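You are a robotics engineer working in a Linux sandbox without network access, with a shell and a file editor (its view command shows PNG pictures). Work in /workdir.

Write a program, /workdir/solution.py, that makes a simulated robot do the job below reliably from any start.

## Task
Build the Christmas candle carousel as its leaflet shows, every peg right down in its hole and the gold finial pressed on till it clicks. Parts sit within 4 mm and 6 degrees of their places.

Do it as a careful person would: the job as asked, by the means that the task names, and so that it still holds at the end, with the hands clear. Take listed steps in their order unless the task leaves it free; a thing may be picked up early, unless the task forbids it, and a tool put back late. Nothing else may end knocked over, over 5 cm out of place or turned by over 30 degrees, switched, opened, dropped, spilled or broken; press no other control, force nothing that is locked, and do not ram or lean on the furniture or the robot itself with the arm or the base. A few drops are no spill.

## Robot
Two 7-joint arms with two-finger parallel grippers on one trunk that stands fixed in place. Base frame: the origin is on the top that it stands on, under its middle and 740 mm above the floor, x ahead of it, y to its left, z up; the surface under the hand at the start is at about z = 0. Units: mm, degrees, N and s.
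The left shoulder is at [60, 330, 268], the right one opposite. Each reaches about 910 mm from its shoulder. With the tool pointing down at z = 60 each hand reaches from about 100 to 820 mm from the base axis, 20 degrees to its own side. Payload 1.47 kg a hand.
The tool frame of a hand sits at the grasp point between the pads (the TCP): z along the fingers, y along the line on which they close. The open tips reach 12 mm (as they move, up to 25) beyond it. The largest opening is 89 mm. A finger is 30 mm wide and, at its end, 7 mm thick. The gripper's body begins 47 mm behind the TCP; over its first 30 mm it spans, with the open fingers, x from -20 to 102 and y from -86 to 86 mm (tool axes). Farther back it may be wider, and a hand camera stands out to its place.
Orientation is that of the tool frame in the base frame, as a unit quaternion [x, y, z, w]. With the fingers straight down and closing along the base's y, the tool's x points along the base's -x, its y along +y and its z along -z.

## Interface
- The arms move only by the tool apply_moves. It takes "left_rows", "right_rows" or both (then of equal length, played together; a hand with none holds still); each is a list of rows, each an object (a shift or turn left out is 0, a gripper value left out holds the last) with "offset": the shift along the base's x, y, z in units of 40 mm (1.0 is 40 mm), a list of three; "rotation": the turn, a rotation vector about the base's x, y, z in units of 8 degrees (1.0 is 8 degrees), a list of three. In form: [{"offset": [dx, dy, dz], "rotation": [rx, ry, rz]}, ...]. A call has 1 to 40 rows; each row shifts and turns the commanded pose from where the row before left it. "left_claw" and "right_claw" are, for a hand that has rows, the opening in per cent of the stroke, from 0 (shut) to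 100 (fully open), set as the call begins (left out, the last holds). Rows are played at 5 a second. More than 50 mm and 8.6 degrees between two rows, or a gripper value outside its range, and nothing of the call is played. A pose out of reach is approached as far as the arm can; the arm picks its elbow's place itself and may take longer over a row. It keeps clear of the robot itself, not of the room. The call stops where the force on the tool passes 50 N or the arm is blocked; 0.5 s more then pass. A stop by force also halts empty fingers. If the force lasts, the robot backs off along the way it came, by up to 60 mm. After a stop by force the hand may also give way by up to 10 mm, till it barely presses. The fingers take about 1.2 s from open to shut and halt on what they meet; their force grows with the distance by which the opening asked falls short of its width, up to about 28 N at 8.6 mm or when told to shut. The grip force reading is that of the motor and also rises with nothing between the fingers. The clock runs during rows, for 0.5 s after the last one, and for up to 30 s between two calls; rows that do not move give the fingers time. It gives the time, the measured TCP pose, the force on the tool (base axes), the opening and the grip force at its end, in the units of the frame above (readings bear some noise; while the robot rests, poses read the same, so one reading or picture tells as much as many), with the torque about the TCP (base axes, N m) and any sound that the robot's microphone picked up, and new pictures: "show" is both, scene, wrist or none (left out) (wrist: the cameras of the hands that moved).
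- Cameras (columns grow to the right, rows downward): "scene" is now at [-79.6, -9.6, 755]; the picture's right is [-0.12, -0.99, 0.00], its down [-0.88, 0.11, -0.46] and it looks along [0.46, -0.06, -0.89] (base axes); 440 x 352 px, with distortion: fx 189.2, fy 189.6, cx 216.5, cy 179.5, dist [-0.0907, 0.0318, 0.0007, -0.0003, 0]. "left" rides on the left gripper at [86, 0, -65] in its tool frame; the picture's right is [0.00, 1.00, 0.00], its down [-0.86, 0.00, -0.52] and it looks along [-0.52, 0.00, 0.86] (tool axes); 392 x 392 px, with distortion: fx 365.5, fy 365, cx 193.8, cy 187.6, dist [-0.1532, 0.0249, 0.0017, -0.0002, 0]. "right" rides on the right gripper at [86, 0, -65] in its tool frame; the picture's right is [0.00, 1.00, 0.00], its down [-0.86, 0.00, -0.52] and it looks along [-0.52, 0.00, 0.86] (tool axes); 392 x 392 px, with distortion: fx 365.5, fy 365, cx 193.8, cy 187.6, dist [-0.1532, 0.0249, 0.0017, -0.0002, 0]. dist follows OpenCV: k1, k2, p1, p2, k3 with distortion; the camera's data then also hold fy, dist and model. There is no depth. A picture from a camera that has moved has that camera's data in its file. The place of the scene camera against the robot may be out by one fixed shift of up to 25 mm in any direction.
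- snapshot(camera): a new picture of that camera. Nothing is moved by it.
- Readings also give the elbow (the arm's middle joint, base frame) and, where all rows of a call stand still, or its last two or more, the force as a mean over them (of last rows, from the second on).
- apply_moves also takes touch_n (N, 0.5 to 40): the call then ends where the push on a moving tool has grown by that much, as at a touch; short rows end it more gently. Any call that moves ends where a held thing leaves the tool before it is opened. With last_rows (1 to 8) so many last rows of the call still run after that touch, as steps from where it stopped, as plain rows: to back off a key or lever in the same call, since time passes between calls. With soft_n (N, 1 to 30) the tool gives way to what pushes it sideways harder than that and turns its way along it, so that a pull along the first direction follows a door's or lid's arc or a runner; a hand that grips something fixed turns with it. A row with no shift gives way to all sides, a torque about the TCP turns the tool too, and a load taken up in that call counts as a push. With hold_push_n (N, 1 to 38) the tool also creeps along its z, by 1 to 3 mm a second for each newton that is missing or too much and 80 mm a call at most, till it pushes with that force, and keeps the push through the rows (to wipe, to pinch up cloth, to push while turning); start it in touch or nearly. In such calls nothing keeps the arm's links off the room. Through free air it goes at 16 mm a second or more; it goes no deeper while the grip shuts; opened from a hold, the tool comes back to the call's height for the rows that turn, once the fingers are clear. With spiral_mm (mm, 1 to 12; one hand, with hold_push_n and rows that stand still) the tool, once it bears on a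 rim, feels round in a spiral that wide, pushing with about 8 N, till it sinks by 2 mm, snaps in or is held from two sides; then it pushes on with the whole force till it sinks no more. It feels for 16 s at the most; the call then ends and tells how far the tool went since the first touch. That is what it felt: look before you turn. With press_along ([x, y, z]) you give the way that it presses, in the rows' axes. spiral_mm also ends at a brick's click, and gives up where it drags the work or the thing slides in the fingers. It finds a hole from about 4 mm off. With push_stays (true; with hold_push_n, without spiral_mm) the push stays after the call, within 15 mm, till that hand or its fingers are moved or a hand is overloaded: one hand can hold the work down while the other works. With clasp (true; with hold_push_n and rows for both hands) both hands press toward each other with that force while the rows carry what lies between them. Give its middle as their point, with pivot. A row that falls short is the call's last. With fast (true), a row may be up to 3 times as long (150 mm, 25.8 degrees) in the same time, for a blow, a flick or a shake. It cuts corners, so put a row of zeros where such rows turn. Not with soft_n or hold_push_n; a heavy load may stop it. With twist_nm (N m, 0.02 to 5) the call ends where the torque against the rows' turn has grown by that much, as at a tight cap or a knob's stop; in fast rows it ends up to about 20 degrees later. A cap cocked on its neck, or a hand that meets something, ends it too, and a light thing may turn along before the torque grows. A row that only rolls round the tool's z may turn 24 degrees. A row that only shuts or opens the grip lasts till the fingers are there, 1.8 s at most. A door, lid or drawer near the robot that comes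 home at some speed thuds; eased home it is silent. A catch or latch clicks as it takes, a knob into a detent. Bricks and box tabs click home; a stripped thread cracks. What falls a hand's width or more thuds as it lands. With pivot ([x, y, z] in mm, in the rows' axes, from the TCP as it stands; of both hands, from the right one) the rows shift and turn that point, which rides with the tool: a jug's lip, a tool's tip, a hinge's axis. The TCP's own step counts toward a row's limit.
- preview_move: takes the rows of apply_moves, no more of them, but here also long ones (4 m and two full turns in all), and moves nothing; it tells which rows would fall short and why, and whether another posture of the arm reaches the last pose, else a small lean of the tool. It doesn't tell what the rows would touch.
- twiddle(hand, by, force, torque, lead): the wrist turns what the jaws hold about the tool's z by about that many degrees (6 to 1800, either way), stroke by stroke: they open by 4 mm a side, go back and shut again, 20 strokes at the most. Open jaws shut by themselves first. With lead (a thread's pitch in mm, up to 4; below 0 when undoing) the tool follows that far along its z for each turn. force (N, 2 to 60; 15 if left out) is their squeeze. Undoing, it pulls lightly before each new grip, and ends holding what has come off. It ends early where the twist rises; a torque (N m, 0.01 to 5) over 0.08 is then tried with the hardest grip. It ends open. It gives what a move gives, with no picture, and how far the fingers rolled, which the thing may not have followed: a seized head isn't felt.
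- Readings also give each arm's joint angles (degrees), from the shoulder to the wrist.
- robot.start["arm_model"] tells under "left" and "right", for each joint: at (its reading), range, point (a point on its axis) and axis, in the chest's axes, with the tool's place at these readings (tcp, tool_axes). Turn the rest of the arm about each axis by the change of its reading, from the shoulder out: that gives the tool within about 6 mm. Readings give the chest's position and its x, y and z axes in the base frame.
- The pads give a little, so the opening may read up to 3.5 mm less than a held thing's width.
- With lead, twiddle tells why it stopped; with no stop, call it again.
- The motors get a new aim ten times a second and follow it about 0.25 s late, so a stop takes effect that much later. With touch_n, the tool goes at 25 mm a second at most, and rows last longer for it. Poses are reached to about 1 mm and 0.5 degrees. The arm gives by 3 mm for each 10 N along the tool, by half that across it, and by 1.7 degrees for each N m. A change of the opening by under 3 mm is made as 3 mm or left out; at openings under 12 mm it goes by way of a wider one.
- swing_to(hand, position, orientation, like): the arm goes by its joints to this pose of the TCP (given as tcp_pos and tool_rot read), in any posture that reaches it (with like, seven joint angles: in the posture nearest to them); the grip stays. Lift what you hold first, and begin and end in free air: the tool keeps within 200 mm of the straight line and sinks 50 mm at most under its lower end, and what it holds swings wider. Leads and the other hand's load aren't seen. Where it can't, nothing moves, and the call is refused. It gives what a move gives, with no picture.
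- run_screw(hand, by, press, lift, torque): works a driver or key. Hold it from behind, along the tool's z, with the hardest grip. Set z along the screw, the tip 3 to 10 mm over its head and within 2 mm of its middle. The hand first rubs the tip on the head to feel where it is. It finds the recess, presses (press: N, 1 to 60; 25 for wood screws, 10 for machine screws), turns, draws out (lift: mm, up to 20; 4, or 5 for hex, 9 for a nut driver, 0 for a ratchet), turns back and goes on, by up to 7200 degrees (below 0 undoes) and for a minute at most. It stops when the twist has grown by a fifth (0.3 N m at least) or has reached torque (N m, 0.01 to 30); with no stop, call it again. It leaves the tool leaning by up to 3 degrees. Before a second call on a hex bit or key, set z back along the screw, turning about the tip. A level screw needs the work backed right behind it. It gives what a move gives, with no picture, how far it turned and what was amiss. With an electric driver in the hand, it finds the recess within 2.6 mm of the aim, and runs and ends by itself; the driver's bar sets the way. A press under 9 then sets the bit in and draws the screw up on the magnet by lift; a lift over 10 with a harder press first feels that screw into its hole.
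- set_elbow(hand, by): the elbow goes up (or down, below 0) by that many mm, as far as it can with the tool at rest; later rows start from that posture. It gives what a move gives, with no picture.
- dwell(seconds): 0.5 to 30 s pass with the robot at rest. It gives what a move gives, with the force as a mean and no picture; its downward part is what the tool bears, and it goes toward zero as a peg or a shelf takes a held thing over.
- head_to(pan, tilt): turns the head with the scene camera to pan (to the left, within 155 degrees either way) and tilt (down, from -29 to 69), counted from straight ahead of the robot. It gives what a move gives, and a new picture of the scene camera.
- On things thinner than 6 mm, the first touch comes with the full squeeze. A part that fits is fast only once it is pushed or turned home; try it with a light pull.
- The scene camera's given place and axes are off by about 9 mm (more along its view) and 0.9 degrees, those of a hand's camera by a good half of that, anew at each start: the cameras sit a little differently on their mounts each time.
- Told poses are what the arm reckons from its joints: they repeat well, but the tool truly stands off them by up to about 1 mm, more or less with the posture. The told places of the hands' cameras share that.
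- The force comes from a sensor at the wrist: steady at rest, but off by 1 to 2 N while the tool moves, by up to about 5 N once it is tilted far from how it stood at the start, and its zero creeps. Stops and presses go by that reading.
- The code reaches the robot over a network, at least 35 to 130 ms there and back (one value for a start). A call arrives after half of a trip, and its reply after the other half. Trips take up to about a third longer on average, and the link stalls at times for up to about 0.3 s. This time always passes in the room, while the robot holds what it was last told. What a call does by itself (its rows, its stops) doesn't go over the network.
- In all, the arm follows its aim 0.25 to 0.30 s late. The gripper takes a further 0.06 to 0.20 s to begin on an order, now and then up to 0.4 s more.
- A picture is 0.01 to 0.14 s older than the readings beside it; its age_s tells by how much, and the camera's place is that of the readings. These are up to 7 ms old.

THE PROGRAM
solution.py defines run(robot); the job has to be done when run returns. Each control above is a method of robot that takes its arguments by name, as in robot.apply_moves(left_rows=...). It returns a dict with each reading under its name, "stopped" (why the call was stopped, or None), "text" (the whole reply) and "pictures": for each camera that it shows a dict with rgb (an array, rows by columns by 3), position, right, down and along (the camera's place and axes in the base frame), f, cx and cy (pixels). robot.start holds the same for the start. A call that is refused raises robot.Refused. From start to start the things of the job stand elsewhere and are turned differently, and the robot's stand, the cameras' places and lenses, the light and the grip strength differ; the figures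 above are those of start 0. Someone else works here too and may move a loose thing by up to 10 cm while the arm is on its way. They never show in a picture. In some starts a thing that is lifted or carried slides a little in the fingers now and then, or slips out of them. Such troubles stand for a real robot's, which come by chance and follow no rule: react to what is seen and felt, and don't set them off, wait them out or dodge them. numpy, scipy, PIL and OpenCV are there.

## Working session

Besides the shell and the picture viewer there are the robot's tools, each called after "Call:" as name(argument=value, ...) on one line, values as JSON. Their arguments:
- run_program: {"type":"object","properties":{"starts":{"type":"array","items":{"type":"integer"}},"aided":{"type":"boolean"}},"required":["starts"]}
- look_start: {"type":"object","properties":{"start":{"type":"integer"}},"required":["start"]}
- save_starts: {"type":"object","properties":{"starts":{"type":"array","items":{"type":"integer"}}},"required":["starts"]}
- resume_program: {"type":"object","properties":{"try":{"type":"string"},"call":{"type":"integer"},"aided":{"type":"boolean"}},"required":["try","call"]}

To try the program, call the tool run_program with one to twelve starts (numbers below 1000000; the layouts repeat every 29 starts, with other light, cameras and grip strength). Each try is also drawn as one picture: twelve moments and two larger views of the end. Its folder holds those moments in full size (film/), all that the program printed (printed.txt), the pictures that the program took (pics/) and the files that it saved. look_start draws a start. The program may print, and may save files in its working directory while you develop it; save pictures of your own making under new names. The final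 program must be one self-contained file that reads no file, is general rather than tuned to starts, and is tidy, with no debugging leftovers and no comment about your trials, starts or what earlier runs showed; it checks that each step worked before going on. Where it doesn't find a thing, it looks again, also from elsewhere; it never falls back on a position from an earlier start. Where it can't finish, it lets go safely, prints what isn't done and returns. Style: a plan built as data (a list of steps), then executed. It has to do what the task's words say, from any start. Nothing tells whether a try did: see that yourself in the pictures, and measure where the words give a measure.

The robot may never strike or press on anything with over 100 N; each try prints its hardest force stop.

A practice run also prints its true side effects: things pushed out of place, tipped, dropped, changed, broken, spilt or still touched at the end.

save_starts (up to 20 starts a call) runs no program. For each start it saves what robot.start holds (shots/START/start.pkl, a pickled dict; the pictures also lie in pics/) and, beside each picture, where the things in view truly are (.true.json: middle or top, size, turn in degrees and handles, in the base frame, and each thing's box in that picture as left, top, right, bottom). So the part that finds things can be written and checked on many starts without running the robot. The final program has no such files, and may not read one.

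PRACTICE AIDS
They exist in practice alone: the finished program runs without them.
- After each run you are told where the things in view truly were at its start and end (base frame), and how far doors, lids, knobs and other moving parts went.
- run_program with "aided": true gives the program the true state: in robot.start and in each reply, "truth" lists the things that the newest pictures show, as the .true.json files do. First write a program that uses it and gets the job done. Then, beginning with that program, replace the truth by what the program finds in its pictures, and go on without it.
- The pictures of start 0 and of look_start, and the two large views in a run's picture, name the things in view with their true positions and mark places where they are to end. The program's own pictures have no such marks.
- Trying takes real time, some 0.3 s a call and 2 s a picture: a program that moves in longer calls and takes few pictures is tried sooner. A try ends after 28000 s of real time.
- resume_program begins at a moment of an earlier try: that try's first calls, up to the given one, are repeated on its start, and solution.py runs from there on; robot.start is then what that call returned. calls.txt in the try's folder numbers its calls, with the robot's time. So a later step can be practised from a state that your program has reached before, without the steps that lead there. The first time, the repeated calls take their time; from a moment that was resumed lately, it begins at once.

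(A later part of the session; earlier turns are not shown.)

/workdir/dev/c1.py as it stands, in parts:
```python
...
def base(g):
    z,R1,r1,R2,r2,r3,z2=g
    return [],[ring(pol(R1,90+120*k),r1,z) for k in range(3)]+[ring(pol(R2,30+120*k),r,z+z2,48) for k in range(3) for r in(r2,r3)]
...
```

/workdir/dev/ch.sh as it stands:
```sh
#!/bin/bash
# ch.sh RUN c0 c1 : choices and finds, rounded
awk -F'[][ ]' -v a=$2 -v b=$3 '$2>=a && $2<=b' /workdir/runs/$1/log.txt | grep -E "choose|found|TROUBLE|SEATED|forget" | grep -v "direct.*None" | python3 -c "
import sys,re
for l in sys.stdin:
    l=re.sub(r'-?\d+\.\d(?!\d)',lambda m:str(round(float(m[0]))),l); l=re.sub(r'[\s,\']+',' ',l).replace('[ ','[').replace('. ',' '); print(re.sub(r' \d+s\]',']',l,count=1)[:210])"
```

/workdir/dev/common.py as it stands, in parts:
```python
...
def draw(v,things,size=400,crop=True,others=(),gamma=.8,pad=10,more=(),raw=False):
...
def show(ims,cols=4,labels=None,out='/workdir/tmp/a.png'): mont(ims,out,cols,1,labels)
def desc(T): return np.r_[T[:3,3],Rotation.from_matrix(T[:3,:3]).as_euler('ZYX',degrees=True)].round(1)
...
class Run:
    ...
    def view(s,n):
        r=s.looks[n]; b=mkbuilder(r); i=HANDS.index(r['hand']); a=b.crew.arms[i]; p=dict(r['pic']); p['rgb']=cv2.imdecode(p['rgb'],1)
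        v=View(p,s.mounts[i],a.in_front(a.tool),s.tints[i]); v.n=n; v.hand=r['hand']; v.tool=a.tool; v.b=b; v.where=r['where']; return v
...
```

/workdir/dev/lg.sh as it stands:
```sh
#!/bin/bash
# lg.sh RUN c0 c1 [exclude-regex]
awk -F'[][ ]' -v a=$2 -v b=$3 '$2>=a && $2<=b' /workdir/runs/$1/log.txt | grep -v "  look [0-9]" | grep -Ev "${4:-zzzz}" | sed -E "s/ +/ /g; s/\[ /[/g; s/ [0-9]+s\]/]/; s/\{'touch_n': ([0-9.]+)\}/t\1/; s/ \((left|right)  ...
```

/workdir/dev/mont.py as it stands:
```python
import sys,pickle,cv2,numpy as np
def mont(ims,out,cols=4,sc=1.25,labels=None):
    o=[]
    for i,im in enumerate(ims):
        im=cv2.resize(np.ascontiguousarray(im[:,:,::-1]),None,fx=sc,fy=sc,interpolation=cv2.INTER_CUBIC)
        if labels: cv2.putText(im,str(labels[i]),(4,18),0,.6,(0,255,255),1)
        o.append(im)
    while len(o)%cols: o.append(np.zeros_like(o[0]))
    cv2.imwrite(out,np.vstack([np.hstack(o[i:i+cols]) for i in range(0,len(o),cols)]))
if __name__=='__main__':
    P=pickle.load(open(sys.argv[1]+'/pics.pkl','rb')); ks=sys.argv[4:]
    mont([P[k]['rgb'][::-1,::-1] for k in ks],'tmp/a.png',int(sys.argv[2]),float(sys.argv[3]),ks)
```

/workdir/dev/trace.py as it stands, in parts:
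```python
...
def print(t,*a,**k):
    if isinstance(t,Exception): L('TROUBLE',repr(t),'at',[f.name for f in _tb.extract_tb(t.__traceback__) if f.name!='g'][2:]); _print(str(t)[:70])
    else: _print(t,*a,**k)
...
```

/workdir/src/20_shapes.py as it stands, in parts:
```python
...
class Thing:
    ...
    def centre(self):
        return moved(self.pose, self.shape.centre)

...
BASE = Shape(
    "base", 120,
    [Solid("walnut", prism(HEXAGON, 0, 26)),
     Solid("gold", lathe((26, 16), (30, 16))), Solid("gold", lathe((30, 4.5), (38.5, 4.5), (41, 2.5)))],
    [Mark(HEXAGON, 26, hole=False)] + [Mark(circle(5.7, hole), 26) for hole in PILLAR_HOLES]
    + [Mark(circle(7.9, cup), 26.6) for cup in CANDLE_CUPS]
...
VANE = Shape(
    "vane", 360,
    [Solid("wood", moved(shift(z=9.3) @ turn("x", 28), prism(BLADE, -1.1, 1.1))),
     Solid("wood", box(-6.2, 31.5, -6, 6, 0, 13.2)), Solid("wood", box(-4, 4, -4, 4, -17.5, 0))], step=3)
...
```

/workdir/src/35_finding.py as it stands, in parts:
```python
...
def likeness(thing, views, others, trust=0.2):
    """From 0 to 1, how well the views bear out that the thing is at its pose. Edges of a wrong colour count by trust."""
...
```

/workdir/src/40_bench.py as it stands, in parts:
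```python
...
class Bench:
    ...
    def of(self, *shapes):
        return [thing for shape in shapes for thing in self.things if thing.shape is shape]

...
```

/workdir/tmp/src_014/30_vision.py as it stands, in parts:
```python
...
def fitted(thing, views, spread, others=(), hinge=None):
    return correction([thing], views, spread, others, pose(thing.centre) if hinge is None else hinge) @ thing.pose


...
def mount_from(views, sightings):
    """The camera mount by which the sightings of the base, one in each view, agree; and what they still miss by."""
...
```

View /workdir/runs/019_start17/film.png

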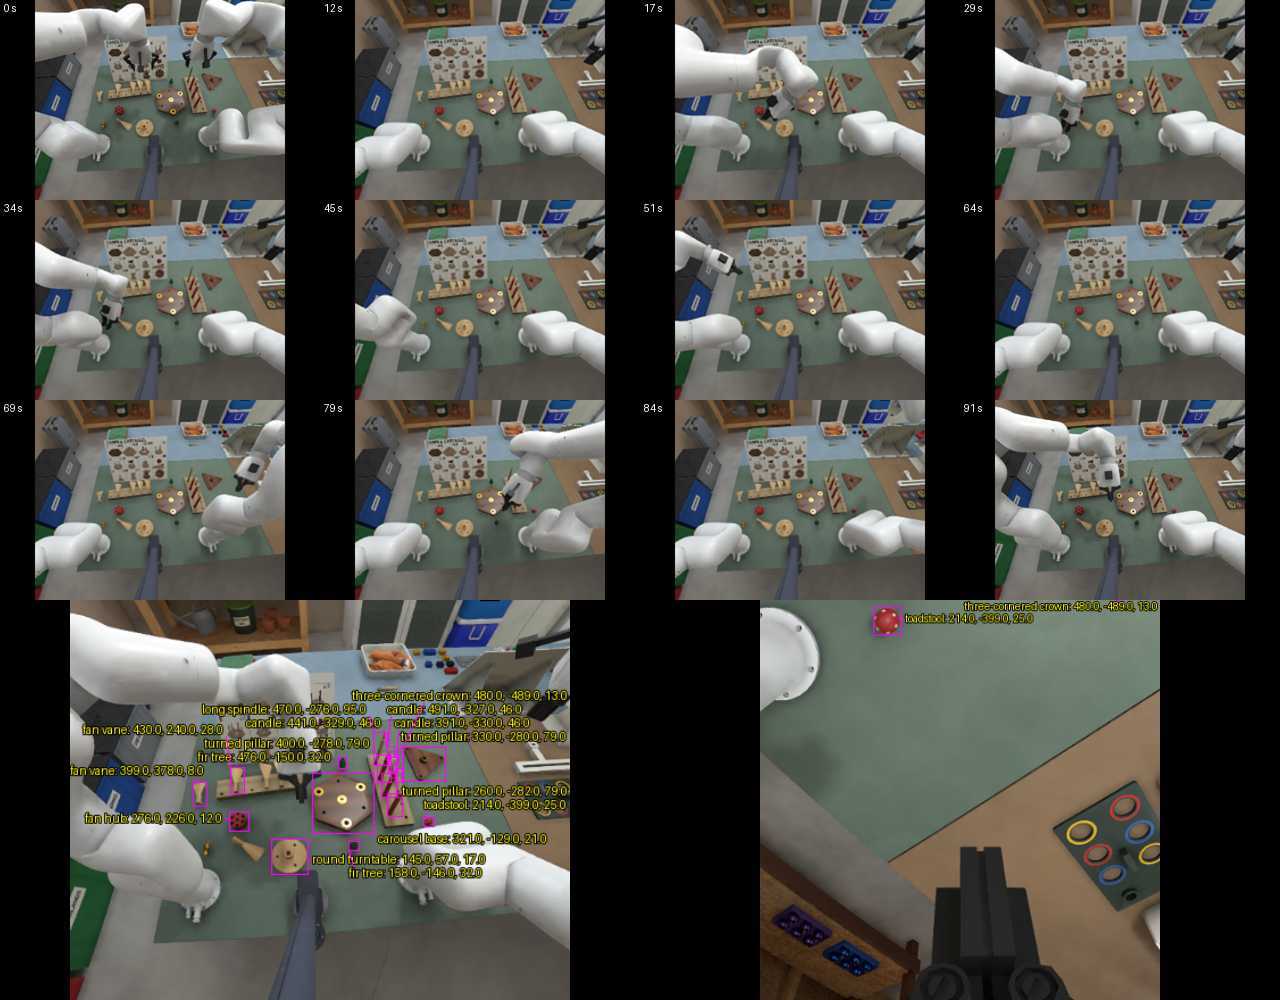

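```bash
cd /workdir
dev/ch.sh 017_start10 130 230 | head -30; W=150 dev/lg.sh 017_start10 128 150 | grep -A22 -m1 "advance.*toad"
```

```text
[130] SEATED fir tree [0 0 0 0 0 0] 0.93 parent yaw -1 
[130] choose toadstool [159 -212 -1 -2 0 0] direct 1 s -> ( left cost 2 grasp [0 2 50 -90 -15 -180] take [88 15 0] leave [339 90 81 58 15 0] goal [-32 0 0] 9 5 0) 
[143] TROUBLE Trouble("the fingers didn t shut on the toadstool") at [advance add_part take shut_on ] 
[151] forget toadstool [159 -213 0 -2 0 0] 
[158] found toadstool 0.84 [166 -253 7 -90 70 34] 
[158] TROUBLE Trouble("the toadstool wasn t where it had been") at [advance add_part make_sure_of ] 
[162] choose toadstool [165 -254 6 -90 70 32] turning 1 s -> None 
[162] forget toadstool [165 -254 6 -90 70 32] 
[169] found toadstool 0.84 [165 -253 7 -106 73 18] 
[169] TROUBLE Trouble( no hand can take the toadstool anywhere ) at [advance add_part ] 
[173] choose toadstool [165 -253 6 -107 73 17] turning 1 s -> None 
[173] forget toadstool [165 -253 6 -107 73 17] 
[180] found toadstool 0.84 [165 -253 7 -85 69 38] 
[180] TROUBLE Trouble( no hand can take the toadstool anywhere ) at [advance add_part ] 
[184] choose toadstool [165 -253 6 -85 69 37] turning 1 s -> None 
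[184] forget toadstool [165 -253 6 -85 69 37] 
[191] found toadstool 0.83 [165 -253 7 -108 73 17] 
[191] TROUBLE Trouble( no hand can take the toadstool anywhere ) at [advance add_part ] 
[195] choose toadstool [165 -254 6 -108 73 16] turning 1 s -> None 
[195] forget toadstool [165 -254 6 -108 73 16] 
[202] found toadstool 0.83 [165 -253 7 -116 74 9] 
[202] TROUBLE Trouble( no hand can take the toadstool anywhere ) at [advance add_part ] 
[206] choose toadstool [165 -253 6 -115 74 8] turning 1 s -> None 
[206] forget toadstool [165 -253 6 -115 74 8] 
[213] found toadstool 0.84 [165 -253 7 -88 70 35] 
[213] TROUBLE Trouble( no hand can take the toadstool anywhere ) at [advance add_part ] 
[217] choose toadstool [165 -253 6 -88 70 35] turning 1 s -> None 
[217] forget toadstool [165 -253 6 -88 70 35] 
[224] found toadstool 0.84 [165 -253 7 -107 73 17] 
[224] TROUBLE Trouble( no hand can take the toadstool anywhere ) at [advance add_part ] 
[130] === advance setting 1 x toadstool on the turntable real 715 cpu 106
[130] choose toadstool [158.7 -212.2 -1.3 -2.2 -0.3 0.1] direct 1.3 s -> ('left', 'cost', 2.0, 'grasp', [0.0, 2.0, 49.6, -90.0, -15.0, -180.0], 'take'
[131] . take/shut_on/park/travel/glide r [157.3 -117.1 399.2] F [-0.5 1. -0.4] w 88.9 
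[132] . take/shut_on/park/travel/swing r [291.7 -265. 420.4] F [0.2 0.6 0.2] w 88.9 
[133] . take/shut_on/park/travel/swing r [265.1 -482.5 440.8] F [0. 0.3 -0.6] w 88.9 
[134] . take/shut_on/open/set_opening l [335.7 22.4 135.4] F [0.4 1.1 0. ] w 47.2 {'left_claw': 53.48314606741573} 
[135] . take/shut_on/go/park/travel/swing l [265.2 482.6 440.7] F [0.4 1.1 0.2] w 47.2 
[136] . take/shut_on/go/travel/glide l [158.6 -193.8 111.6] F [0.5 0.7 0.5] w 47.2 
[137] . take/shut_on/last_look/look l [157.9 -193.1 111.7] F [0.4 0.8 0.4] w 47.2 {'show': 'wrist'} 
[137] refit toadstool [37] 0.88 d [0.4 -0.4 1.5 -0. 0.3 0. ] -> [159.1 -212.6 0.2 -2.2 0. 0.1]
[138] . take/shut_on/glide l [160.3 -197.2 103.8] F [0.6 0.9 0.2] w 47.2 
[139] . take/shut_on/glide l [159.6 -207. 60.9] F [0.3 0.8 0.3] w 47.2 t4 
[139] SOUND {'heard': 'thud'} take/shut_on/glide
[140] . take/shut_on/glide l [158.9 -211.3 49.8] F [0.4 0.8 0.4] w 47.2 t3 
[141] . take/shut_on/set_opening l [158.7 -211.2 49.8] F [0.5 0.9 0.5] w 0.0 {'left_claw': 0.0} 
[142] . take/shut_on/set_opening l [158.7 -211.2 49.8] F [0.4 0.9 0.5] w 46.8 {'left_claw': 53.48314606741573} 
[143] . take/shut_on/glide l [159.7 -193.8 112.3] F [0.4 0.9 0.3] w 46.8 
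[143] TROUBLE Trouble("the fingers didn't shut on the toadstool") at ['advance', 'add_part', 'take', 'shut_on']
[143] === advance setting 1 x toadstool on the turntable real 746 cpu 109
[144] . make_sure_of/inspect/park/travel/swing l [384.6 -82.6 367.5] F [0.5 0.8 0. ] w 46.8 
[145] . make_sure_of/inspect/park/travel/swing l [265. 482.3 440.9] F [0.5 0.9 0.2] w 46.8 
[146] . make_sure_of/inspect/close_view/view_from/travel/swing r [254. -277. 319.9] F [0.4 0.5 -0.3] w 88.9 
[147] . make_sure_of/inspect/close_view/view_from/travel/swing r [160.5 -218.8 161.3] F [0.6 0.4 -0.5] w 88.9 
```

```bash
cd /workdir && dev/ch.sh 017_start18 0 200 | grep -E "turnt|TROUBLE|base|crown" | head -30; echo; dev/ch.sh 017_start16 560 860 | head -60
```

```text
[7] found base 0.87 [304 30 1 38 0 0] 
[42] found turntable 0.58 [67 169 0 86 0 0] 
[42] found crown 0.85 [272 -418 -1 96 0 0] 
[42] choose turntable [67 169 0 86 0 0] direct 5 s -> ( right cost 2 grasp [-1 -1 43 -135 15 180] take [132 -15 0] leave [312 29 73 84 -15 0] goal [39 0 0] 9 5 0) 
[46] forget turntable [67 169 0 86 0 0] 
[58] found turntable 0.75 [84 180 0 76 0 -0 ] 
[58] TROUBLE Trouble("the turntable wasn t where it had been") at [advance add_part take shut_on last_look ] 
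[58] choose turntable [84 180 0 76 0 -0 ] direct 4 s -> ( right cost 3 grasp [-2 0 43 180 15 180] take [76 -15 0] leave [314 31 73 159 -15 0] goal [159 0 0] 9 5 0) 
[64] TROUBLE Trouble( the right arm fell short by 81 mm and 0 degrees ) at [advance add_part take shut_on go travel glide ] 
[64] choose turntable [84 180 0 76 0 -0 ] direct 4 s -> ( right cost 5 grasp [-2 -1 43 -150 15 180] take [106 -15 0] leave [312 29 73 69 -15 0] goal [39 0 0] 9 5 0) 
[85] TROUBLE Trouble("the carousel isn t as it was") at [advance add_part seat insert ] 
[102] choose turntable [270 -476 398 -157 13 -7] direct 0 s -> ( right cost 1 grasp [-2 0 43 -152 15 -180] take [-128 -1 0] leave [305 41 74 -163 -14 0] goal [169 1 0] 0 5 0) 
[112] TROUBLE Trouble("the carousel isn t as it was") at [advance add_part seat insert ] 
[129] choose turntable [269 -475 398 -159 12 -7 ] direct 0 s -> ( right cost 1 grasp [-2 1 44 -150 15 -180] take [-128 -1 0] leave [305 41 75 -161 -14 1] goal [169 1 0] 0 5 0) 
[129] choose turntable [269 -475 398 -159 12 -7 ] turning 0 s -> ( right cost 1 grasp [-2 1 44 -150 15 -180] take [-128 -1 0] leave [422 -339 44 -90 -15 0] goal [-120 0 0] 0 5 0) 
[147] forget turntable [421 -340 -1 -120 0 0] 
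[147] found turntable 0.89 [421 -340 -1 0 0 -0 ] 
[147] choose turntable [421 -340 -1 0 0 -0 ] direct 2 s -> ( right cost 0 grasp [0 0 40 120 0 180] take [-60 0 0] leave [304 42 71 -11 -1 0] goal [49 0 -1] 9 5 0) 
[166] TROUBLE Trouble("the carousel isn t as it was") at [advance add_part seat insert ] 
[182] choose turntable [265 -483 400 -68 0 -1] direct 0 s -> ( right cost 0 grasp [0 0 41 120 0 180] take [-128 -1 0] leave [305 41 72 -131 0 1] goal [-71 -1 1] 0 5 0) 
[192] TROUBLE Trouble("the carousel isn t as it was") at [advance add_part seat insert ] 

[560] SEATED hub [0 0 0 0 0 0] 0.82 yaw -1 
[566] choose finial [500 302 8 -103 78 64] direct 10 s -> ( left cost 9 grasp [-21 6 31 165 45 180] take [-171 39 -5] leave [339 -112 244 -101 -45 -1] goal [-86 0 0] 9 5 0) 
[602] SEATED finial [0 0 1 0 0 0] 0.74 parent yaw -1 
[617] choose vane [369 89 26 0 0 0] direct 2 s -> ( left cost 2 grasp [15 0 26 180 0 180] take [0 0 0] leave [365 -112 239 34 0 0] goal [34 0 0] 9 5 0) 
[645] SEATED vane [0 -1 0 0 0 1] 0.88 yaw 0 parent yaw -1 
[651] choose vane [319 287 17 -106 14 -29] direct 2 s -> ( left cost 6 grasp [13 0 30 180 15 180] take [-99 1 -28] leave [338 -166 244 -86 -16 -1] goal [-86 -1 -1] 5 5 0) 
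[681] SEATED vane [0 0 0 0 0 0] 0.81 yaw -1 parent yaw -1 
[689] choose vane [236 294 18 131 14 -28] direct 2 s -> ( right cost 8 grasp [9 0 31 180 30 180] take [144 -13 -28] leave [309 -119 244 154 -31 0] goal [154 -1 0] 9 5 0) 
[719] SEATED vane [0 -1 0 -2 0 0] 0.85 yaw -1 parent yaw -1 
[725] choose vane [408 385 15 35 12 -41] direct 1 s -> ( left cost 6 grasp [13 0 30 180 15 180] take [45 0 -40] leave [366 -146 243 -27 -15 -1] goal [-27 0 0] 9 5 0) 
[755] SEATED vane [0 0 0 0 0 0] 0.89 yaw -1 parent yaw -1 
[755] choose vane [456 167 24 144 -4 2] direct 1 s -> ( left cost 3 grasp [15 0 26 180 0 180] take [144 -4 2] leave [334 -96 240 93 -1 1] goal [93 -1 1] 9 5 0) 
[765] TROUBLE Trouble("the fingers didn t get round the vane") at [advance add_part take shut_on ] 
[771] choose vane [456 167 23 144 -4 2 ] direct 2 s -> ( right cost 5 grasp [15 0 26 180 0 180] take [144 -4 2] leave [334 -96 240 93 -1 1] goal [93 -1 1] 9 5 0) 
[782] TROUBLE Trouble("the fingers didn t get round the vane") at [advance add_part take shut_on ] 
[790] choose vane [456 167 23 144 -4 2 ] direct 2 s -> ( left cost 7 grasp [15 0 26 180 0 180] take [144 -4 2] leave [334 -96 240 93 -1 1] goal [93 -1 1] 9 5 0) 
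[798] TROUBLE Trouble("the fingers didn t get round the vane") at [advance add_part take shut_on ] 
[804] choose vane [456 167 24 144 -4 2] direct 2 s -> ( right cost 8 grasp [21 0 31 180 -30 180] take [145 26 2] leave [334 -91 245 94 29 2] goal [93 -1 1] 9 5 0) 
[836] SEATED vane [0 0 0 -2 0 0] 1 yaw -3 parent yaw -3 
[846] choose vane [506 -145 12 -17 3 -57] turning 2 s -> ( right cost 22 grasp [-16 -26 7 30 0 -90] take [-179 -28 -38] leave [439 -505 37 -155 -24 11] goal [30 -6 -100] 9 5 0) 
[855] TROUBLE Trouble("the fingers didn t shut on the vane") at [advance add_part take shut_on ] 
```

```bash
cd /workdir && grep -E "mount" runs/017_start*/log.txt | sed 's/runs.017_//; s/.log.txt//' ; grep -E "refit base" runs/017_start18/log.txt | head -12 | cut -c1-150; sed -n '/^def mount_from/,/^def [a-z]*[^m]/p' src/3*.py | head -40
```

```text
start10:[15 31s] mount left [-0.4 -3.7  7.1 -0.5  0.7  0.1]
start10:[34 69s] mount right [ -4.6  -0.4 -12.1  -0.5   0.6   0.1]
start11:[15 36s] mount left [-2.  -6.6  0.1 -1.   0.4 -0.6]
start11:[35 72s] mount right [-2.3  1.7 -3.  -0.3  0.6  0.1]
start12:[15 30s] mount left [-0.2 -1.5 -0.7 -0.2  0.   0.2]
start12:[34 63s] mount right [-7.7  1.2 10.3  0.7 -0.2  0.2]
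start13:[15 30s] mount left [-1.6  1.1  2.1 -0.1  0.1 -0.3]
start13:[34 64s] mount right [-9.5 -0.7  5.2 -0.5 -0.   0. ]
start14:[14 32s] mount left [ 1.8 -0.8 -4.7 -0.7  0.2 -0.2]
start14:[33 70s] mount right [ 0.3  6.6 -4.9  0.1  0.1 -1.1]
start15:[16 33s] mount left [-3.8 -1.5 -2.5 -0.1  0.2 -0.2]
start15:[33 63s] mount right [ -0.6  -3.9 -10.5  -0.3   0.1   0.6]
start16:[15 36s] mount left [-2.7 -1.  -3.2 -0.5  0.3 -0.1]
start16:[34 71s] mount right [-7.1 -4.3 -5.4 -0.7 -0.2 -0.3]
start17:[15 32s] mount left [2.1 1.3 0.7 0.2 0.4 0.1]
start17:[34 68s] mount right [-8.3 -1.  -1.6 -0.5  0.2 -0.2]
start18:[15 34s] mount left [ 10.4 -13.5  -1.2  -1.5   0.  -10.7]
start18:[34 73s] mount right [-6.9  2.4  4.3  0.2  0.2  0.3]
start19:[16 35s] mount left [-2.7  0.4 14.8 -0.7  0.2 -0.3]
start19:[34 68s] mount right [-5.6  2.8  5.8  0.5  0.4  0.1]
start6:[15 34s] mount left [-5.8 -1.3 -8.4 -0.6  0.1  0.1]
start6:[34 68s] mount right [  5.2  -0.8 -15.3  -0.3   0.2  -0.1]
start9:[15 34s] mount left [-2.2 -2.4 -6.3  0.  -0.5 -0.5]
start9:[36 75s] mount right [-2.6 -6.8 -3.3 -0.3 -0.1  0.3]
[15 34s]     refit base [1, 2, 3, 4, 5] 0.44 d [-2.3 -1.6 -0.  -0.2 -0.2  8.4] -> [301.4  28.7   1.   46.7  -0.2  -0.1]
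[15 34s]     refit base [1, 2, 3, 4, 5] 0.44 d [-2.7 -0.6 -1.  -0.1  0.1  2.3] -> [298.7  28.2   0.   49.1  -0.   -0.1]
[34 73s]     refit base [10, 11, 12, 13, 14] 0.57 d [ 12.5   4.6   0.2   0.1  -0.  -11.5] -> [311.1  32.8   0.2  37.6  -0.1  -0. ]
[34 73s]     refit base [10, 11, 12, 13, 14] 0.91 d [ 1.2 -1.5 -0.3 -0.   0.1  1.2] -> [312.3  31.3  -0.   38.7  -0.    0. ]
[81 219s]     refit base [24] 0.89 d [-0.3 -0.2 -0.3  0.  -0.   0.1] -> [312.   31.1  -0.3  38.8  -0.1   0. ]
[85 228s]     refit base [25, 26] False d [ 0.  0.  0.  0.  0. -0.] -> [312.   31.1  -0.3  38.8  -0.1   0. ]
[95 251s]     refit base [27, 28, 29] False d [ 0.  0.  0.  0.  0. -0.] -> [312.   31.1  -0.3  38.8  -0.1   0. ]
[106 284s]     refit base [33] False d [ 0.  0.  0. -0. -0.  0.] -> [303.9  40.7   0.9  48.9  -0.5  -0.7]
[112 300s]     refit base [34, 35] False d [ 0.  0.  0. -0. -0.  0.] -> [303.9  40.7   0.9  48.9  -0.5  -0.7]
[122 325s]     refit base [36, 37, 38] False d [ 0.  0.  0. -0. -0.  0.] -> [303.9  40.7   0.9  48.9  -0.5  -0.7]
[160 416s]     refit base [45] 0.48 d [ 4.5  2.1 -1.3  0.5  0.9 -1.8] -> [309.2  43.5   0.   47.1   0.   -0. ]
[166 429s]     refit base [46, 47] False d [ 0.  0.  0. -0. -0. -0.] -> [309.2  43.5   0.   47.1   0.   -0. ]
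def mount_from(views, sightings):
    """The camera mount by which the sightings of the base, one in each view, agree; and what they still miss by."""
    marks = prism(np.vstack([PILLAR_HOLES, CANDLE_CUPS, [(0, 0)]]), 26)
    sightings = [nearest_twin(BASE, sighting, sightings[0]) for sighting in sightings]
    seen = [(view, view.pixels(marks, at), view.shows(moved(at, marks), [])) for view, at in zip(views, sightings)]
    level = shift(*sightings[0][:2, 3]) @ turn("z", bearing(sightings[0][:, 0]))
    prior = np.array([8, 8, 8, 1, 1, 1, 30, 30, 0.1, 0.1, 0.1, 10]) / 0.4

    def misses(unknown):
        mount, base = motion(unknown[:6]), nudged(level, unknown[6:])
        off = [(view.pixels(marks, view.pose @ inv(view.told @ mount) @ base) - pixels)[shown].ravel()
               for view, pixels, shown in seen]
        return np.concatenate(off + [unknown / prior])

    solved = least_squares(misses, np.zeros(12), loss="soft_l1")
    return motion(solved.x[:6]), np.median(np.abs(solved.fun))


# ---------------------------------------------------------------- finding things

# Ranges of log(red / green) and log(green / blue), counted from the mat's own.
COLOURS = {"walnut": ((0.2, 0.6), (-0.1, 0.22)), "wood": ((0.21, 0.5), (0.11, 0.55)),
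           "pine": ((0.17, 0.38), (0.05, 0.3)), "red": ((0.6, 3.0), (-0.4, 0.4)),
           "gold": ((0.12, 0.8), (0.36, 3.0)), "green": ((-3.0, -0.2), (0.12, 3.0)),
           "white": ((0.08, 0.3), (-0.08, 0.18)), "paper": ((0.07, 0.9), (-0.15, 0.5))}
LIKELY, SURE, GOOD = 0.38, 0.5, 0.62


def chroma(view):
```

```bash
cd /workdir && cat src/30_vision.py | sed -n '1,235p'
```

```text
# ---------------------------------------------------------------- pictures

OPPONENT = np.array([(0.3, 0.3, 0.3), (1.0, -1.0, 0.0), (0.0, 0.7, -0.7)], np.float32)


class Camera:
    """A pinhole camera at a told pose. The mount corrects that pose; the things in front ride with the hand."""

    def __init__(self, told, mount=np.eye(4), in_front=(), focal=365.0, size=(392, 392)):
        self.told, self.mount, self.in_front = told, mount, list(in_front)
        self.focal, self.size, self.middle = focal, np.array(size), np.array(size) / 2
        self.valid = np.pad(np.ones(self.size[::-1] - 2, bool), 1)

    @property
    def pose(self):
        return self.told @ self.mount

    def pixels(self, points, frame=np.eye(4)):
        seen = moved(inv(self.pose) @ frame, points)
        return seen[..., :2] / np.maximum(seen[..., 2:], 5) * self.focal + self.middle

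    def point_at(self, pixel, height):
        """Where the sight line through a pixel meets a level plane."""
        camera = self.pose
        ray = camera[:3, :3] @ np.r_[(pixel - self.middle) / self.focal, 1]
        return camera[:3, 3] + ray * (height - camera[2, 3]) / min(ray[2], -0.05)

    def scale_at(self, point):
        """Pixels for each mm."""
        return self.focal / max(moved(inv(self.pose), point)[2], 40)

    def shows(self, points, things):
        """Which points lie in the picture and are hidden by none of the things."""
        camera = self.pose
        column, row = np.clip(self.pixels(points).round().astype(int), 0, self.size - 1).T
        shown = self.valid[row, column] & ((points - camera[:3, 3]) @ camera[:3, 2] > 30)
        rays = unit(points - camera[:3, 3])
        for thing in [*things, *self.in_front]:
            towards = thing.centre - camera[:3, 3]
            near = np.flatnonzero(shown & (towards @ towards - (rays @ towards) ** 2 < thing.shape.radius ** 2))
            if len(near):
                inside = inv(thing.pose)
                eye, ends = moved(inside, camera[:3, 3]), moved(inside, points[near])
                for solid in thing.shape.solids:
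                    shown[near[solid.crossed(eye, ends)]] = False
        return shown

    def silhouettes(self, shape, frame):
        """For each solid, which of its points make its outline, and their pixels."""
        found = []
        for flat in np.split(self.pixels(shape.points, frame), shape.splits):
            corners = cv2.convexHull(flat.astype(np.float32), returnPoints=False)[:, 0]
            found.append((corners, flat[corners]))
        return found


class View(Camera):
    """A picture, straightened to that of a pinhole camera."""

    def __init__(self, picture, mount, in_front=(), tint=None):
        rgb = np.asarray(picture["rgb"], np.float32)
        axes = Rotation.from_matrix(np.array([picture[key] for key in ("right", "down", "along")]).T).as_matrix()
        super().__init__(pose(picture["position"], axes), mount, in_front, picture["f"], np.add(rgb.shape[1::-1], 48))
        lens = np.array([(self.focal, 0, picture["cx"]), (0, picture.get("fy", self.focal), picture["cy"]), (0, 0, 1)])
        pinhole = np.array([(self.focal, 0, self.middle[0]), (0, self.focal, self.middle[1]), (0, 0, 1)])
        columns, rows = cv2.initUndistortRectifyMap(
            lens, np.array(picture.get("dist", np.zeros(5)), float), None, pinhole, self.size, cv2.CV_32FC1)
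        self.image = cv2.remap(rgb, columns, rows, cv2.INTER_CUBIC, borderMode=cv2.BORDER_REPLICATE)
        self.valid &= (columns > 3) & (columns < rgb.shape[1] - 4) & (rows > 3) & (rows < rgb.shape[0] - 4)
        self.tint = mat_tint(self) if tint is None else tint


def sampled(image, pixels):
    pixels = np.float32(pixels)
    return cv2.remap(image, pixels[..., 0], pixels[..., 1], cv2.INTER_LINEAR, borderMode=cv2.BORDER_REPLICATE)


def outward(loop):
    """The outward normals of a closed line's sides."""
    sides = np.roll(loop, -1, axis=0) - loop
    normals = unit(sides[:, ::-1] * (1, -1))
    return normals * np.sign((normals * (loop - loop.mean(0))).sum())


def along_loop(view, frame, loop, spacing):
    """Points of a closed line at even steps in the picture, and its outward normals there."""
    flat = view.pixels(loop, frame)
    lengths = norm(np.roll(flat, -1, axis=0) - flat, axis=1) + 1e-9
    starts = np.r_[0, np.cumsum(lengths)]
    count = int(np.clip(starts[-1] / spacing, 8, 160))
    at = (np.arange(count) + 0.5) * starts[-1] / count
    side = np.searchsorted(starts, at) - 1
    share = ((at - starts[side]) / lengths[side])[:, None]
    return moved(frame, loop[side] * (1 - share) + np.roll(loop, -1, axis=0)[side] * share), outward(flat)[side]


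def outline(view, shape, frame, others):
    """Where the picture should show edges of the thing: points in space and normals in the picture."""
    points, normals = [], []
    eye = moved(inv(frame), view.pose[:3, 3])
    for mark in shape.marks:
        if (eye[2] - mark.level) * mark.facing > 0.2 * norm(eye):
            at, away = along_loop(view, frame, prism(mark.flat, mark.level), 1.5 if mark.hole else 3.0)
            points.append(at)
            normals.append(-away if mark.hole else away)
    marked = cKDTree(view.pixels(np.vstack(points))) if points else None
    silhouettes = view.silhouettes(shape, frame)
    sides = [(outward(flat), flat) for _, flat in silhouettes]
    for solid, (corners, _) in zip(shape.solids, silhouettes):
        at, away = along_loop(view, frame, solid.points[corners], 2.5)
        flat = view.pixels(at)
        keep = marked.query(flat)[0] > 4 if marked else np.ones(len(at), bool)
        for neighbour, (facing, corner) in zip(shape.solids, sides):
            if neighbour is not solid and neighbour.colour == solid.colour:
                keep &= ((flat + away) @ facing.T - (facing * corner).sum(1)).max(1) > 0.5
        points.append(at[keep])
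        normals.append(away[keep])
    points, normals = np.vstack(points), np.vstack(normals)
    keep = view.shows(points, [Thing(shape, frame), *others])
    return points[keep], normals[keep]


class Trace:
    """A thing's outline in a camera, and by how many pixels it moves as the thing moves about the hinge."""

    def __init__(self, camera, thing, others, hinge):
        points, self.normals = outline(camera, thing.shape, thing.pose, others)
        seen = moved(inv(camera.pose), points)
        pull = np.c_[self.normals, -(self.normals * seen[:, :2]).sum(1) / seen[:, 2]] * camera.focal / seen[:, 2:]
        pull = pull @ camera.pose[:3, :3].T @ hinge[:3, :3]
        self.pixels, self.count = camera.pixels(points), len(points)
        self.slope = np.c_[pull, np.radians(np.cross(moved(inv(hinge), points), pull)), np.ones(self.count)]
        self.slack = 0.7 + 0.25 * camera.focal / seen[:, 2]
        self.weight = 60 / max(self.count, 60)

    @property
    def information(self):
        return (self.slope.T * self.weight / self.slack ** 2) @ self.slope


def doubt(traces):
    """The variance that a fit to all these traces would leave in the place and the lean of their thing."""
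    variance = np.diag(inv(np.diag([0.1] * 6 + [10]) + sum(trace.information for trace in traces)))
    return variance @ (1, 1, 0.5, 0.1, 0.1, 0, 0)


class Edges(Trace):
    """The edges that a picture has across the outline, as far out as the thing's spread may carry it."""

    def __init__(self, view, thing, others, hinge, spread, least):
        super().__init__(view, thing, others, hinge)
        if self.count < 8:
            return
        self.reach = np.ceil(np.clip(2.2 * norm(self.slope[:, :6] * spread, axis=1).max(), least, 60))
        steps = np.arange(-self.reach - 1, self.reach + 1.1, 0.5)
        across = self.pixels[:, None] + self.normals[:, None] * steps[:, None]
        tangents = (self.normals[:, ::-1] * (1, -1))[:, None]
        before, middle, after = (sampled(view.image, across + k * tangents) @ OPPONENT.T for k in (-1, 0, 1))
        mean = (before + middle + after) / 3
        step, sideways = norm(mean[:, 4:] - mean[:, :-4], axis=2), norm((after - before)[:, 2:-2], axis=2)
        peak = np.pad((step[:, 1:-1] > step[:, :-2]) & (step[:, 1:-1] >= step[:, 2:]), ((0, 0), (1, 1)))
        self.merit = peak * step ** 2 / (step ** 2 + sideways ** 2 + 5.0 ** 2)
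        lower, higher = np.roll(step, 1, axis=1), np.roll(step, -1, axis=1)
        self.offset = steps[2:-2] + peak * 0.25 * (lower - higher) / np.minimum(lower - 2 * step + higher, -1e-6)

    def votes(self, changes, blur):
        """How much edge the outline would lie on after each of these small changes of the pose."""
        width = 2 * blur
        spread = cv2.GaussianBlur(np.float32(self.merit), (int(3 * width) * 2 + 1, 1), width) * 2.5 * width
        index = np.clip(np.round(2 * (changes @ self.slope[:, :6].T + self.reach)), 0, 4 * self.reach).astype(int)
        return np.minimum(spread, 1)[np.arange(self.count), index].sum(1) * self.weight

    def nearest(self, change, width):
        """For each point, the likeliest edge's offset and how well it agrees."""
        miss = (self.offset - (self.slope @ change)[:, None]) / (width * self.slack[:, None])
        agreement = self.merit * np.exp(-0.5 * miss ** 2)
        best = np.arange(self.count), agreement.argmax(1)
        return self.offset[best], agreement[best]


def correction(things, views, spread, others, hinge):
    """The common motion that lays the outlines of the things best on the pictures' edges.

    The spread tells how far they may shift along and turn about the axes of the hinge.
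    """
    others = [other for other in others if other not in things]
    spread, total, result = np.array(spread, float), np.zeros(7), np.eye(4)
    stiffness = np.diag(1 / np.r_[spread, 0.3] ** 2)
    for share, width in ((1.0, 2.0), (0.0, 1.5), (0.0, 1.0)):
        pivot = hinge @ shift(*total[:3])
        group = [Thing(thing.shape, result @ thing.pose) for thing in things]
        seen = [Edges(view, one, others + [rest for rest in group if rest is not one], pivot, share * spread, 4 * width)
                for view in views for one in group]
        seen = [edges for edges in seen if edges.count >= 8]
        if not seen:
            break
        change = np.r_[likeliest(seen, spread) if share else np.zeros(6), total[6]]
        total[6] = 0
        for _ in range(4):
            left, right = stiffness.copy(), -stiffness @ total
            for edges in seen:
                offset, agreement = edges.nearest(change, width)
                weighted = edges.slope.T * agreement * edges.weight / edges.slack ** 2
                left, right = left + weighted @ edges.slope, right + weighted @ offset
            change = np.linalg.solve(left, right)
        total += change
        result = pivot @ motion(change) @ inv(pivot) @ result
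    return result


def likeliest(seen, spread):
    """The change within the spread that gathers the most votes, by sampling ever nearer to the best ones."""
    best, chance = np.zeros((1, 6)), np.random.default_rng(0)
    for scatter in (1.0, 0.4, 0.2):
        tries = np.vstack([best, chance.choice(best, 400) + chance.normal(size=(400, 6)) * spread * scatter])
        votes = sum(edges.votes(tries, max(1.0, edges.reach * scatter / 10)) for edges in seen)
        best = tries[np.argsort(0.3 * ((tries / spread) ** 2).sum(1) - votes)[:8]]
    return best[0]


def fitted(thing, views, spread, others=(), hinge=None):
    return correction([thing], views, spread, others, pose(thing.centre) if hinge is None else hinge) @ thing.pose


def edge_support(view, thing, others):
    """The share of the outline that lies on edges, give or take a pixel's slip, and how many points are in sight."""
    edges = Edges(view, thing, [other for other in others if other is not thing], thing.pose, np.zeros(6), 5)
    if edges.count < 8:
        return 0.0, 0
    offset, agreement = edges.nearest(np.zeros(7), 1.5)
    weighted = edges.slope[:, :3].T * agreement * edges.weight
    slip = np.linalg.solve(weighted @ edges.slope[:, :3] + 2 * np.eye(3), weighted @ offset)
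    return edges.nearest(np.r_[slip, np.zeros(4)], 1.0)[1].mean(), edges.count
```

```bash
cd /workdir/dev && cat > t18.py <<'E'
from common import *
R=Run('017_start18'); R.mounts[0]=np.eye(4); V=[R.view(n) for n in range(1,6)]; base=V[1].b.bench.of(BASE)[0]; print(desc(base.pose))
S=[fitted(base,[v],(7,7,7,1,1,1)) for v in V]; S=[fitted(Thing(BASE,a),[v],(2,2,2,1,1,1)) for v,a in zip(V,S)]
for v,a in zip(V,S): print(desc(a),desc(v.told),round(likeness(Thing(BASE,a),[v],[],0.7),2))
m,miss=mount_from(V,S); print(desc(m),miss)
show([draw(v,[Thing(BASE,a)],330,crop=False) for v,a in zip(V,S)],5)
E
python3 t18.py
```

```text
[303.7  30.3   1.   38.3  -0.1   0.2]
[303.5  30.2   3.4  38.3   0.2   0.5] [274.   -0.2 519.5  89.8  -0.  168.4] 0.9
[304.2  32.5   1.4  38.3   0.1   0.9] [222.7  59.  325.2  70.3   0.2 149. ] 0.93
[311.1  23.4   1.1  38.4   0.7  -0.1] [274.8 -51.6 324.8 159.8  -0.1 149. ] 0.93
[296.7  26.4   0.8  38.4  -0.5   0. ] [ 385.6    0.9  324.3 -110.3    0.2  148.5] 0.27
[310.3  23.8  -1.6  38.3   0.3  -0. ] [ 196.6 -156.6  382.6  150.2   -0.1  149.1] 0.86
[ 7.9 -8.4 -0.7 -8.3  0.  -1.1] 0.7252719576775917
```

View /workdir/tmp/a.png

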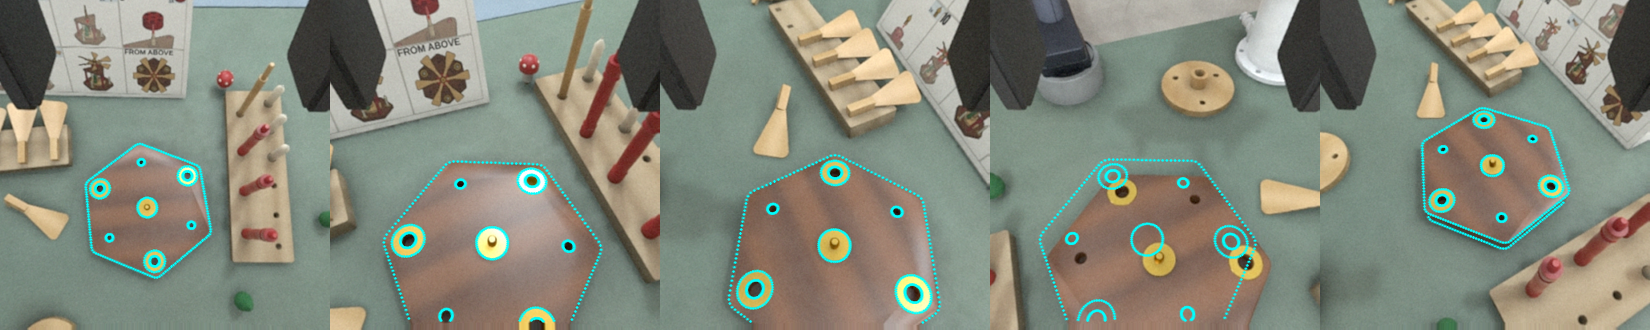

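```bash
cd /workdir && dev/ch.sh 017_start16 40 500 | grep -E "vane|TROUBLE|crown|leaflet|rack" | cut -c1-190; dev/ch.sh 017_start16 846 900 | cut -c1-190; W=120 dev/lg.sh 017_start16 846 856
```

```text
[42] found vane rack 0.89 [392 170 0 0 -1 0] 
[42] found vane 0.89 [369 89 26 0 -1 0] 
[42] found leaflet 0.81 [518 76 2 -1 1 -2] 
[42] found crown 0.86 [423 -498 -1 7 0 0] 
[42] found vane 0.96 [320 287 17 -106 13 -26] 
[42] found vane 0.94 [236 294 18 131 14 -27] 
[42] found vane 1 [408 385 15 35 11 -43] 
[42] found vane 0.86 [530 -200 19 -5 13 -28] 
[42] found vane 0.86 [456 167 24 144 -4 2] 
[178] choose vane [531 -200 17 -5 14 -27] turning 1 s -> ( right cost 12 grasp [-17 -12 21 0 0 -140] take [175 -14 -13] leave [222 -578 45 -90 -12 -12] goal [90 12 -28] 9 5 0) 
[189] TROUBLE Trouble( the vane slipped out of the right hand ) at [advance clear take glide <genexpr> play call ] 
[189] forget vane [530 -200 72 -6 14 -27] 
[189] forget vane [530 -200 72 -6 14 -27] 
[201] found vane 0.89 [506 -142 18 -18 14 -29] 
[208] choose vane [506 -142 17 -18 14 -28] turning 1 s -> ( right cost 12 grasp [-19 -14 23 -10 -11 -139] take [159 1 -12] leave [222 -579 48 -93 3 -12] goal [90 12 -28] 9 5 0) 
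[219] TROUBLE Trouble("the fingers didn t shut on the vane") at [advance clear take shut_on ] 
[229] choose vane [506 -143 12 -18 12 -29] turning 2 s -> ( right cost 16 grasp [-23 -15 24 -20 -22 -136] take [157 18 -11] leave [223 -582 50 -96 17 -12] goal [90 12 -28] 9 5 0) 
[239] TROUBLE Trouble("the fingers didn t shut on the vane") at [advance clear take shut_on ] 
[249] choose vane [506 -145 12 -17 3 -56] turning 3 s -> ( left cost 17 grasp [-28 -26 7 -30 0 -90] take [146 22 -36] leave [103 70 41 -146 3 -60] goal [60 12 -28] 9 2 0) 
[261] TROUBLE Trouble("the fingers didn t shut on the vane") at [advance clear take shut_on ] 
[446] choose crown [423 -498 -1 7 0 0] direct 0 s -> ( right cost 0 grasp [0 0 37 -45 0 180] take [142 -1 0] leave [334 -131 178 170 0 0] goal [35 0 0] 9 5 0) 
[461] TROUBLE Trouble( the crown slipped out of the right hand ) at [advance add_part seat approach go travel glide <genexpr> play call ] 
[461] forget crown [422 -498 200 7 0 0] 
[461] forget crown [422 -498 200 7 0 0] 
[469] found crown 0.84 [417 -501 0 126 0 0] 
[469] choose crown [417 -501 0 126 0 0] direct 0 s -> ( right cost 1 grasp [0 0 37 -15 0 180] take [-69 0 0] leave [334 -131 178 -40 0 0] goal [155 0 0] 9 5 0) 
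[498] SEATED crown [0 0 0 0 0 0] 0.84 yaw 0 
[846] choose vane [506 -145 12 -17 3 -57] turning 2 s -> ( right cost 22 grasp [-16 -26 7 30 0 -90] take [-179 -28 -38] leave [439 -505 37 -155 -24 11] goal [30 -6 -100] 9 5 0) 
[855] TROUBLE Trouble("the fingers didn t shut on the vane") at [advance add_part take shut_on ] 
[864] choose vane [506 -145 12 -17 3 -57] turning 2 s -> ( right cost 26 grasp [-16 -26 7 30 0 -90] take [-179 -28 -38] leave [439 -505 37 -155 -24 11] goal [30 -6 -100] 5 5 0) 
[873] TROUBLE Trouble("the fingers didn t shut on the vane") at [advance add_part take shut_on ] 
[881] choose vane [506 -145 12 -17 3 -56] turning 3 s -> ( right cost 30 grasp [-16 -26 7 30 0 -90] take [-179 -27 -38] leave [439 -505 37 -155 -24 11] goal [30 -6 -100] 5 5 0) 
[890] TROUBLE Trouble("the fingers didn t shut on the vane") at [advance add_part take shut_on ] 
[898] choose vane [506 -145 12 -17 3 -57] turning 3 s -> ( right cost 34 grasp [-16 -26 7 30 0 -90] take [-179 -28 -38] leave [439 -505 37 -155 -24 11] goal [30 -6 -100] 5 5 0) 
[846] . make_sure_of/inspect/close_view/view_from/look r [552.6 -220.6 131.3] F [-0.1 0.6 -0.4] w 88.8 {'show': 'wrist'}
[846] refit vane [174, 175] 0.83 d [-1.5 0.3 0.5 0.3 0.4 0.4] -> [505.9 -145.1 12.1 -16.9 3. -56.6]
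[846] choose vane [505.9 -145.1 12.1 -16.9 3. -56.6] direct 0.0 s -> None
[846] choose vane [505.9 -145.1 12.1 -16.9 3. -56.6] turning 2.4 s -> ('right', 'cost', 22.2, 'grasp', [-16.4, -25.6, 6.
[847] . take/shut_on/open/set_opening r [552.6 -220.6 131.2] F [-0.3 0.6 -0.4] w 30.8 {'right_claw': 35.056179775280896}
[848] . take/shut_on/go/travel/glide r [513.8 -188.8 83.5] F [-0.1 0.5 -0.6] w 30.8 
[849] . take/shut_on/last_look/look r [513.8 -188.5 83.2] F [-0.1 0.6 -0.7] w 30.8 {'show': 'wrist'} 
[849] refit vane [176] 0.76 d [3.8 -1.9 1.6 -0.9 1.8 1.4] -> [509.7 -147. 13.7 -15.7 4.4 -57.9]
[849] refit vane [176, 174, 175] 0.77 d [-0.2 0.3 -0.2 0.7 -0.4 -0.3] -> [509.5 -146.8 13.5 -15.9 4.3 -57.1]
[850] . take/shut_on/glide r [515. -184.4 77.6] F [-0.2 0.4 -0.8] w 30.8 
[851] . take/shut_on/glide r [498.1 -158. 47.9] F [-0.3 0.5 -0.6] w 30.8 t4 
[852] . take/shut_on/glide r [493.5 -150.7 39.7] F [-0.3 0.4 -0.7] w 30.8 t3 
[853] . take/shut_on/set_opening r [493.4 -150.8 39.6] F [-0.3 0.4 -0.8] w 0.0 {'right_claw': 0.0} 
[854] . take/shut_on/set_opening r [493.4 -150.8 39.6] F [-0.2 0.4 -0.8] w 30.8 {'right_claw': 35.056179775280896} 
[855] . take/shut_on/glide r [519.5 -190.9 84.3] F [-0.2 0.4 -0.7] w 30.8 
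[855] TROUBLE Trouble("the fingers didn't shut on the vane") at ['advance', 'add_part', 'take', 'shut_on']
[855] === advance setting 6 x vane on the hub real 2301 cpu 300
[856] . make_sure_of/inspect/open/set_opening r [519.3 -190.7 84.1] F [-0.1 0.4 -0.7] w 88.8 {'right_claw': 100.0} 
```

```bash
cd /workdir/dev && grep -E "  look [0-9]+|refit vane" ../runs/017_start16/log.txt | awk -F'[][ ]' '$2>=170 && $2<=262' | cut -c1-140 | grep refit; cat lk.py; python3 lk.py 017_start16 vane 174 175 176 2>&1 | tail -3
```

```text
[178 379s]     refit vane [43, 44] 0.9 d [ 1.1  0.1 -1.7  0.9  0.5 -0.3] -> [ 530.7 -200.1   17.3   -5.3   14.   -26.7]
[183 390s]     refit vane [45] 0.92 d [-0.  -0.4  0.  -0.7  0.1  0.3] -> [ 530.7 -200.6   17.4   -5.2   14.   -27.4]
[183 390s]     refit vane [45, 43, 44] 0.91 d [ 0.   0.1 -0.   0.6 -0.  -0.2] -> [ 530.7 -200.5   17.3   -5.2   14.   -26.8]
[208 449s]     refit vane [49, 50] 0.85 d [ 0.4  0.6 -1.3  1.3 -0.2 -0.3] -> [ 506.1 -141.5   17.2  -17.5   13.9  -27.5]
[213 460s]     refit vane [51] 0.93 d [ 0.6 -0.5  0.6  0.6  0.2  0. ] -> [ 506.7 -142.    17.7  -17.3   14.3  -27. ]
[213 460s]     refit vane [51, 49, 50] 0.88 d [-0.   0.  -0.1  0.1 -0.1 -0. ] -> [ 506.7 -142.    17.7  -17.3   14.2  -26.9]
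[229 492s]     refit vane [52, 53] 0.46 d [-0.7 -0.7 -5.9 -3.  -1.7  0.3] -> [ 506.  -142.7   11.8  -17.5   11.7  -29.3]
[233 503s]     refit vane [54] 0.66 d [ 1.  -2.4  4.7  1.   0.7  6.5] -> [ 507.  -145.2   16.4  -10.8   12.6  -28.5]
[233 503s]     refit vane [54, 52, 53] 0.54 d [-0.1 -0.1 -0.4 -1.5 -0.6  0.2] -> [ 506.8 -145.3   16.   -10.9   11.7  -29.9]
[249 533s]     refit vane [55, 56] 0.84 d [ -0.5   0.1  -4.4 -27.5  -1.8  -2.4] -> [ 506.4 -145.2   11.6  -16.9    3.2  -56.3]
[255 550s]     refit vane [57] 0.86 d [ 1.1  0.1 -0.4 -0.6 -1.8 -1.6] -> [ 507.5 -145.    11.2  -18.5    1.3  -56.4]
[255 550s]     refit vane [57, 55, 56] 0.84 d [-0.1 -0.4  0.3  0.1  1.3  1.2] -> [ 507.4 -145.4   11.6  -17.4    2.5  -56.7]
# lk.py run [shape name|-] n n n ... : draws looks with the model as it stood at the next look
from common import *
R=Run(sys.argv[1]); name=sys.argv[2]; ims=[]; ns=list(map(int,sys.argv[3:]))
raw=name.endswith('!'); name=name.rstrip('!')
for n in ns:
    v=R.view(n); T=v.b.bench.things
    if len(T)<3: T=mkthings(R.states[0])
    if name=='-': ims.append(draw(v,[] if raw else T,380,crop=False))
    else:
        t=min([t for t in T if t.shape.name==name],key=lambda t:norm(v.pixels(t.centre)-v.middle))
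        ims.append(draw(v,[t],380,others=T,pad=25,more=T,raw=raw))
show(ims,min(4,len(ims)),ns)
```

```bash
cd /workdir/dev && cat > t19.py <<'E'
from common import *
R=Run('017_start16'); t=[t for t in R.view(57).b.bench.of(VANE) if t.centre[1]<-100][0]
ns=[51,52,53,54,57,174,175,176]
show([draw(R.view(n),[t],380,pad=45,raw=True) for n in ns],4,ns)
E
python3 t19.py
```

```text
(no output)
```

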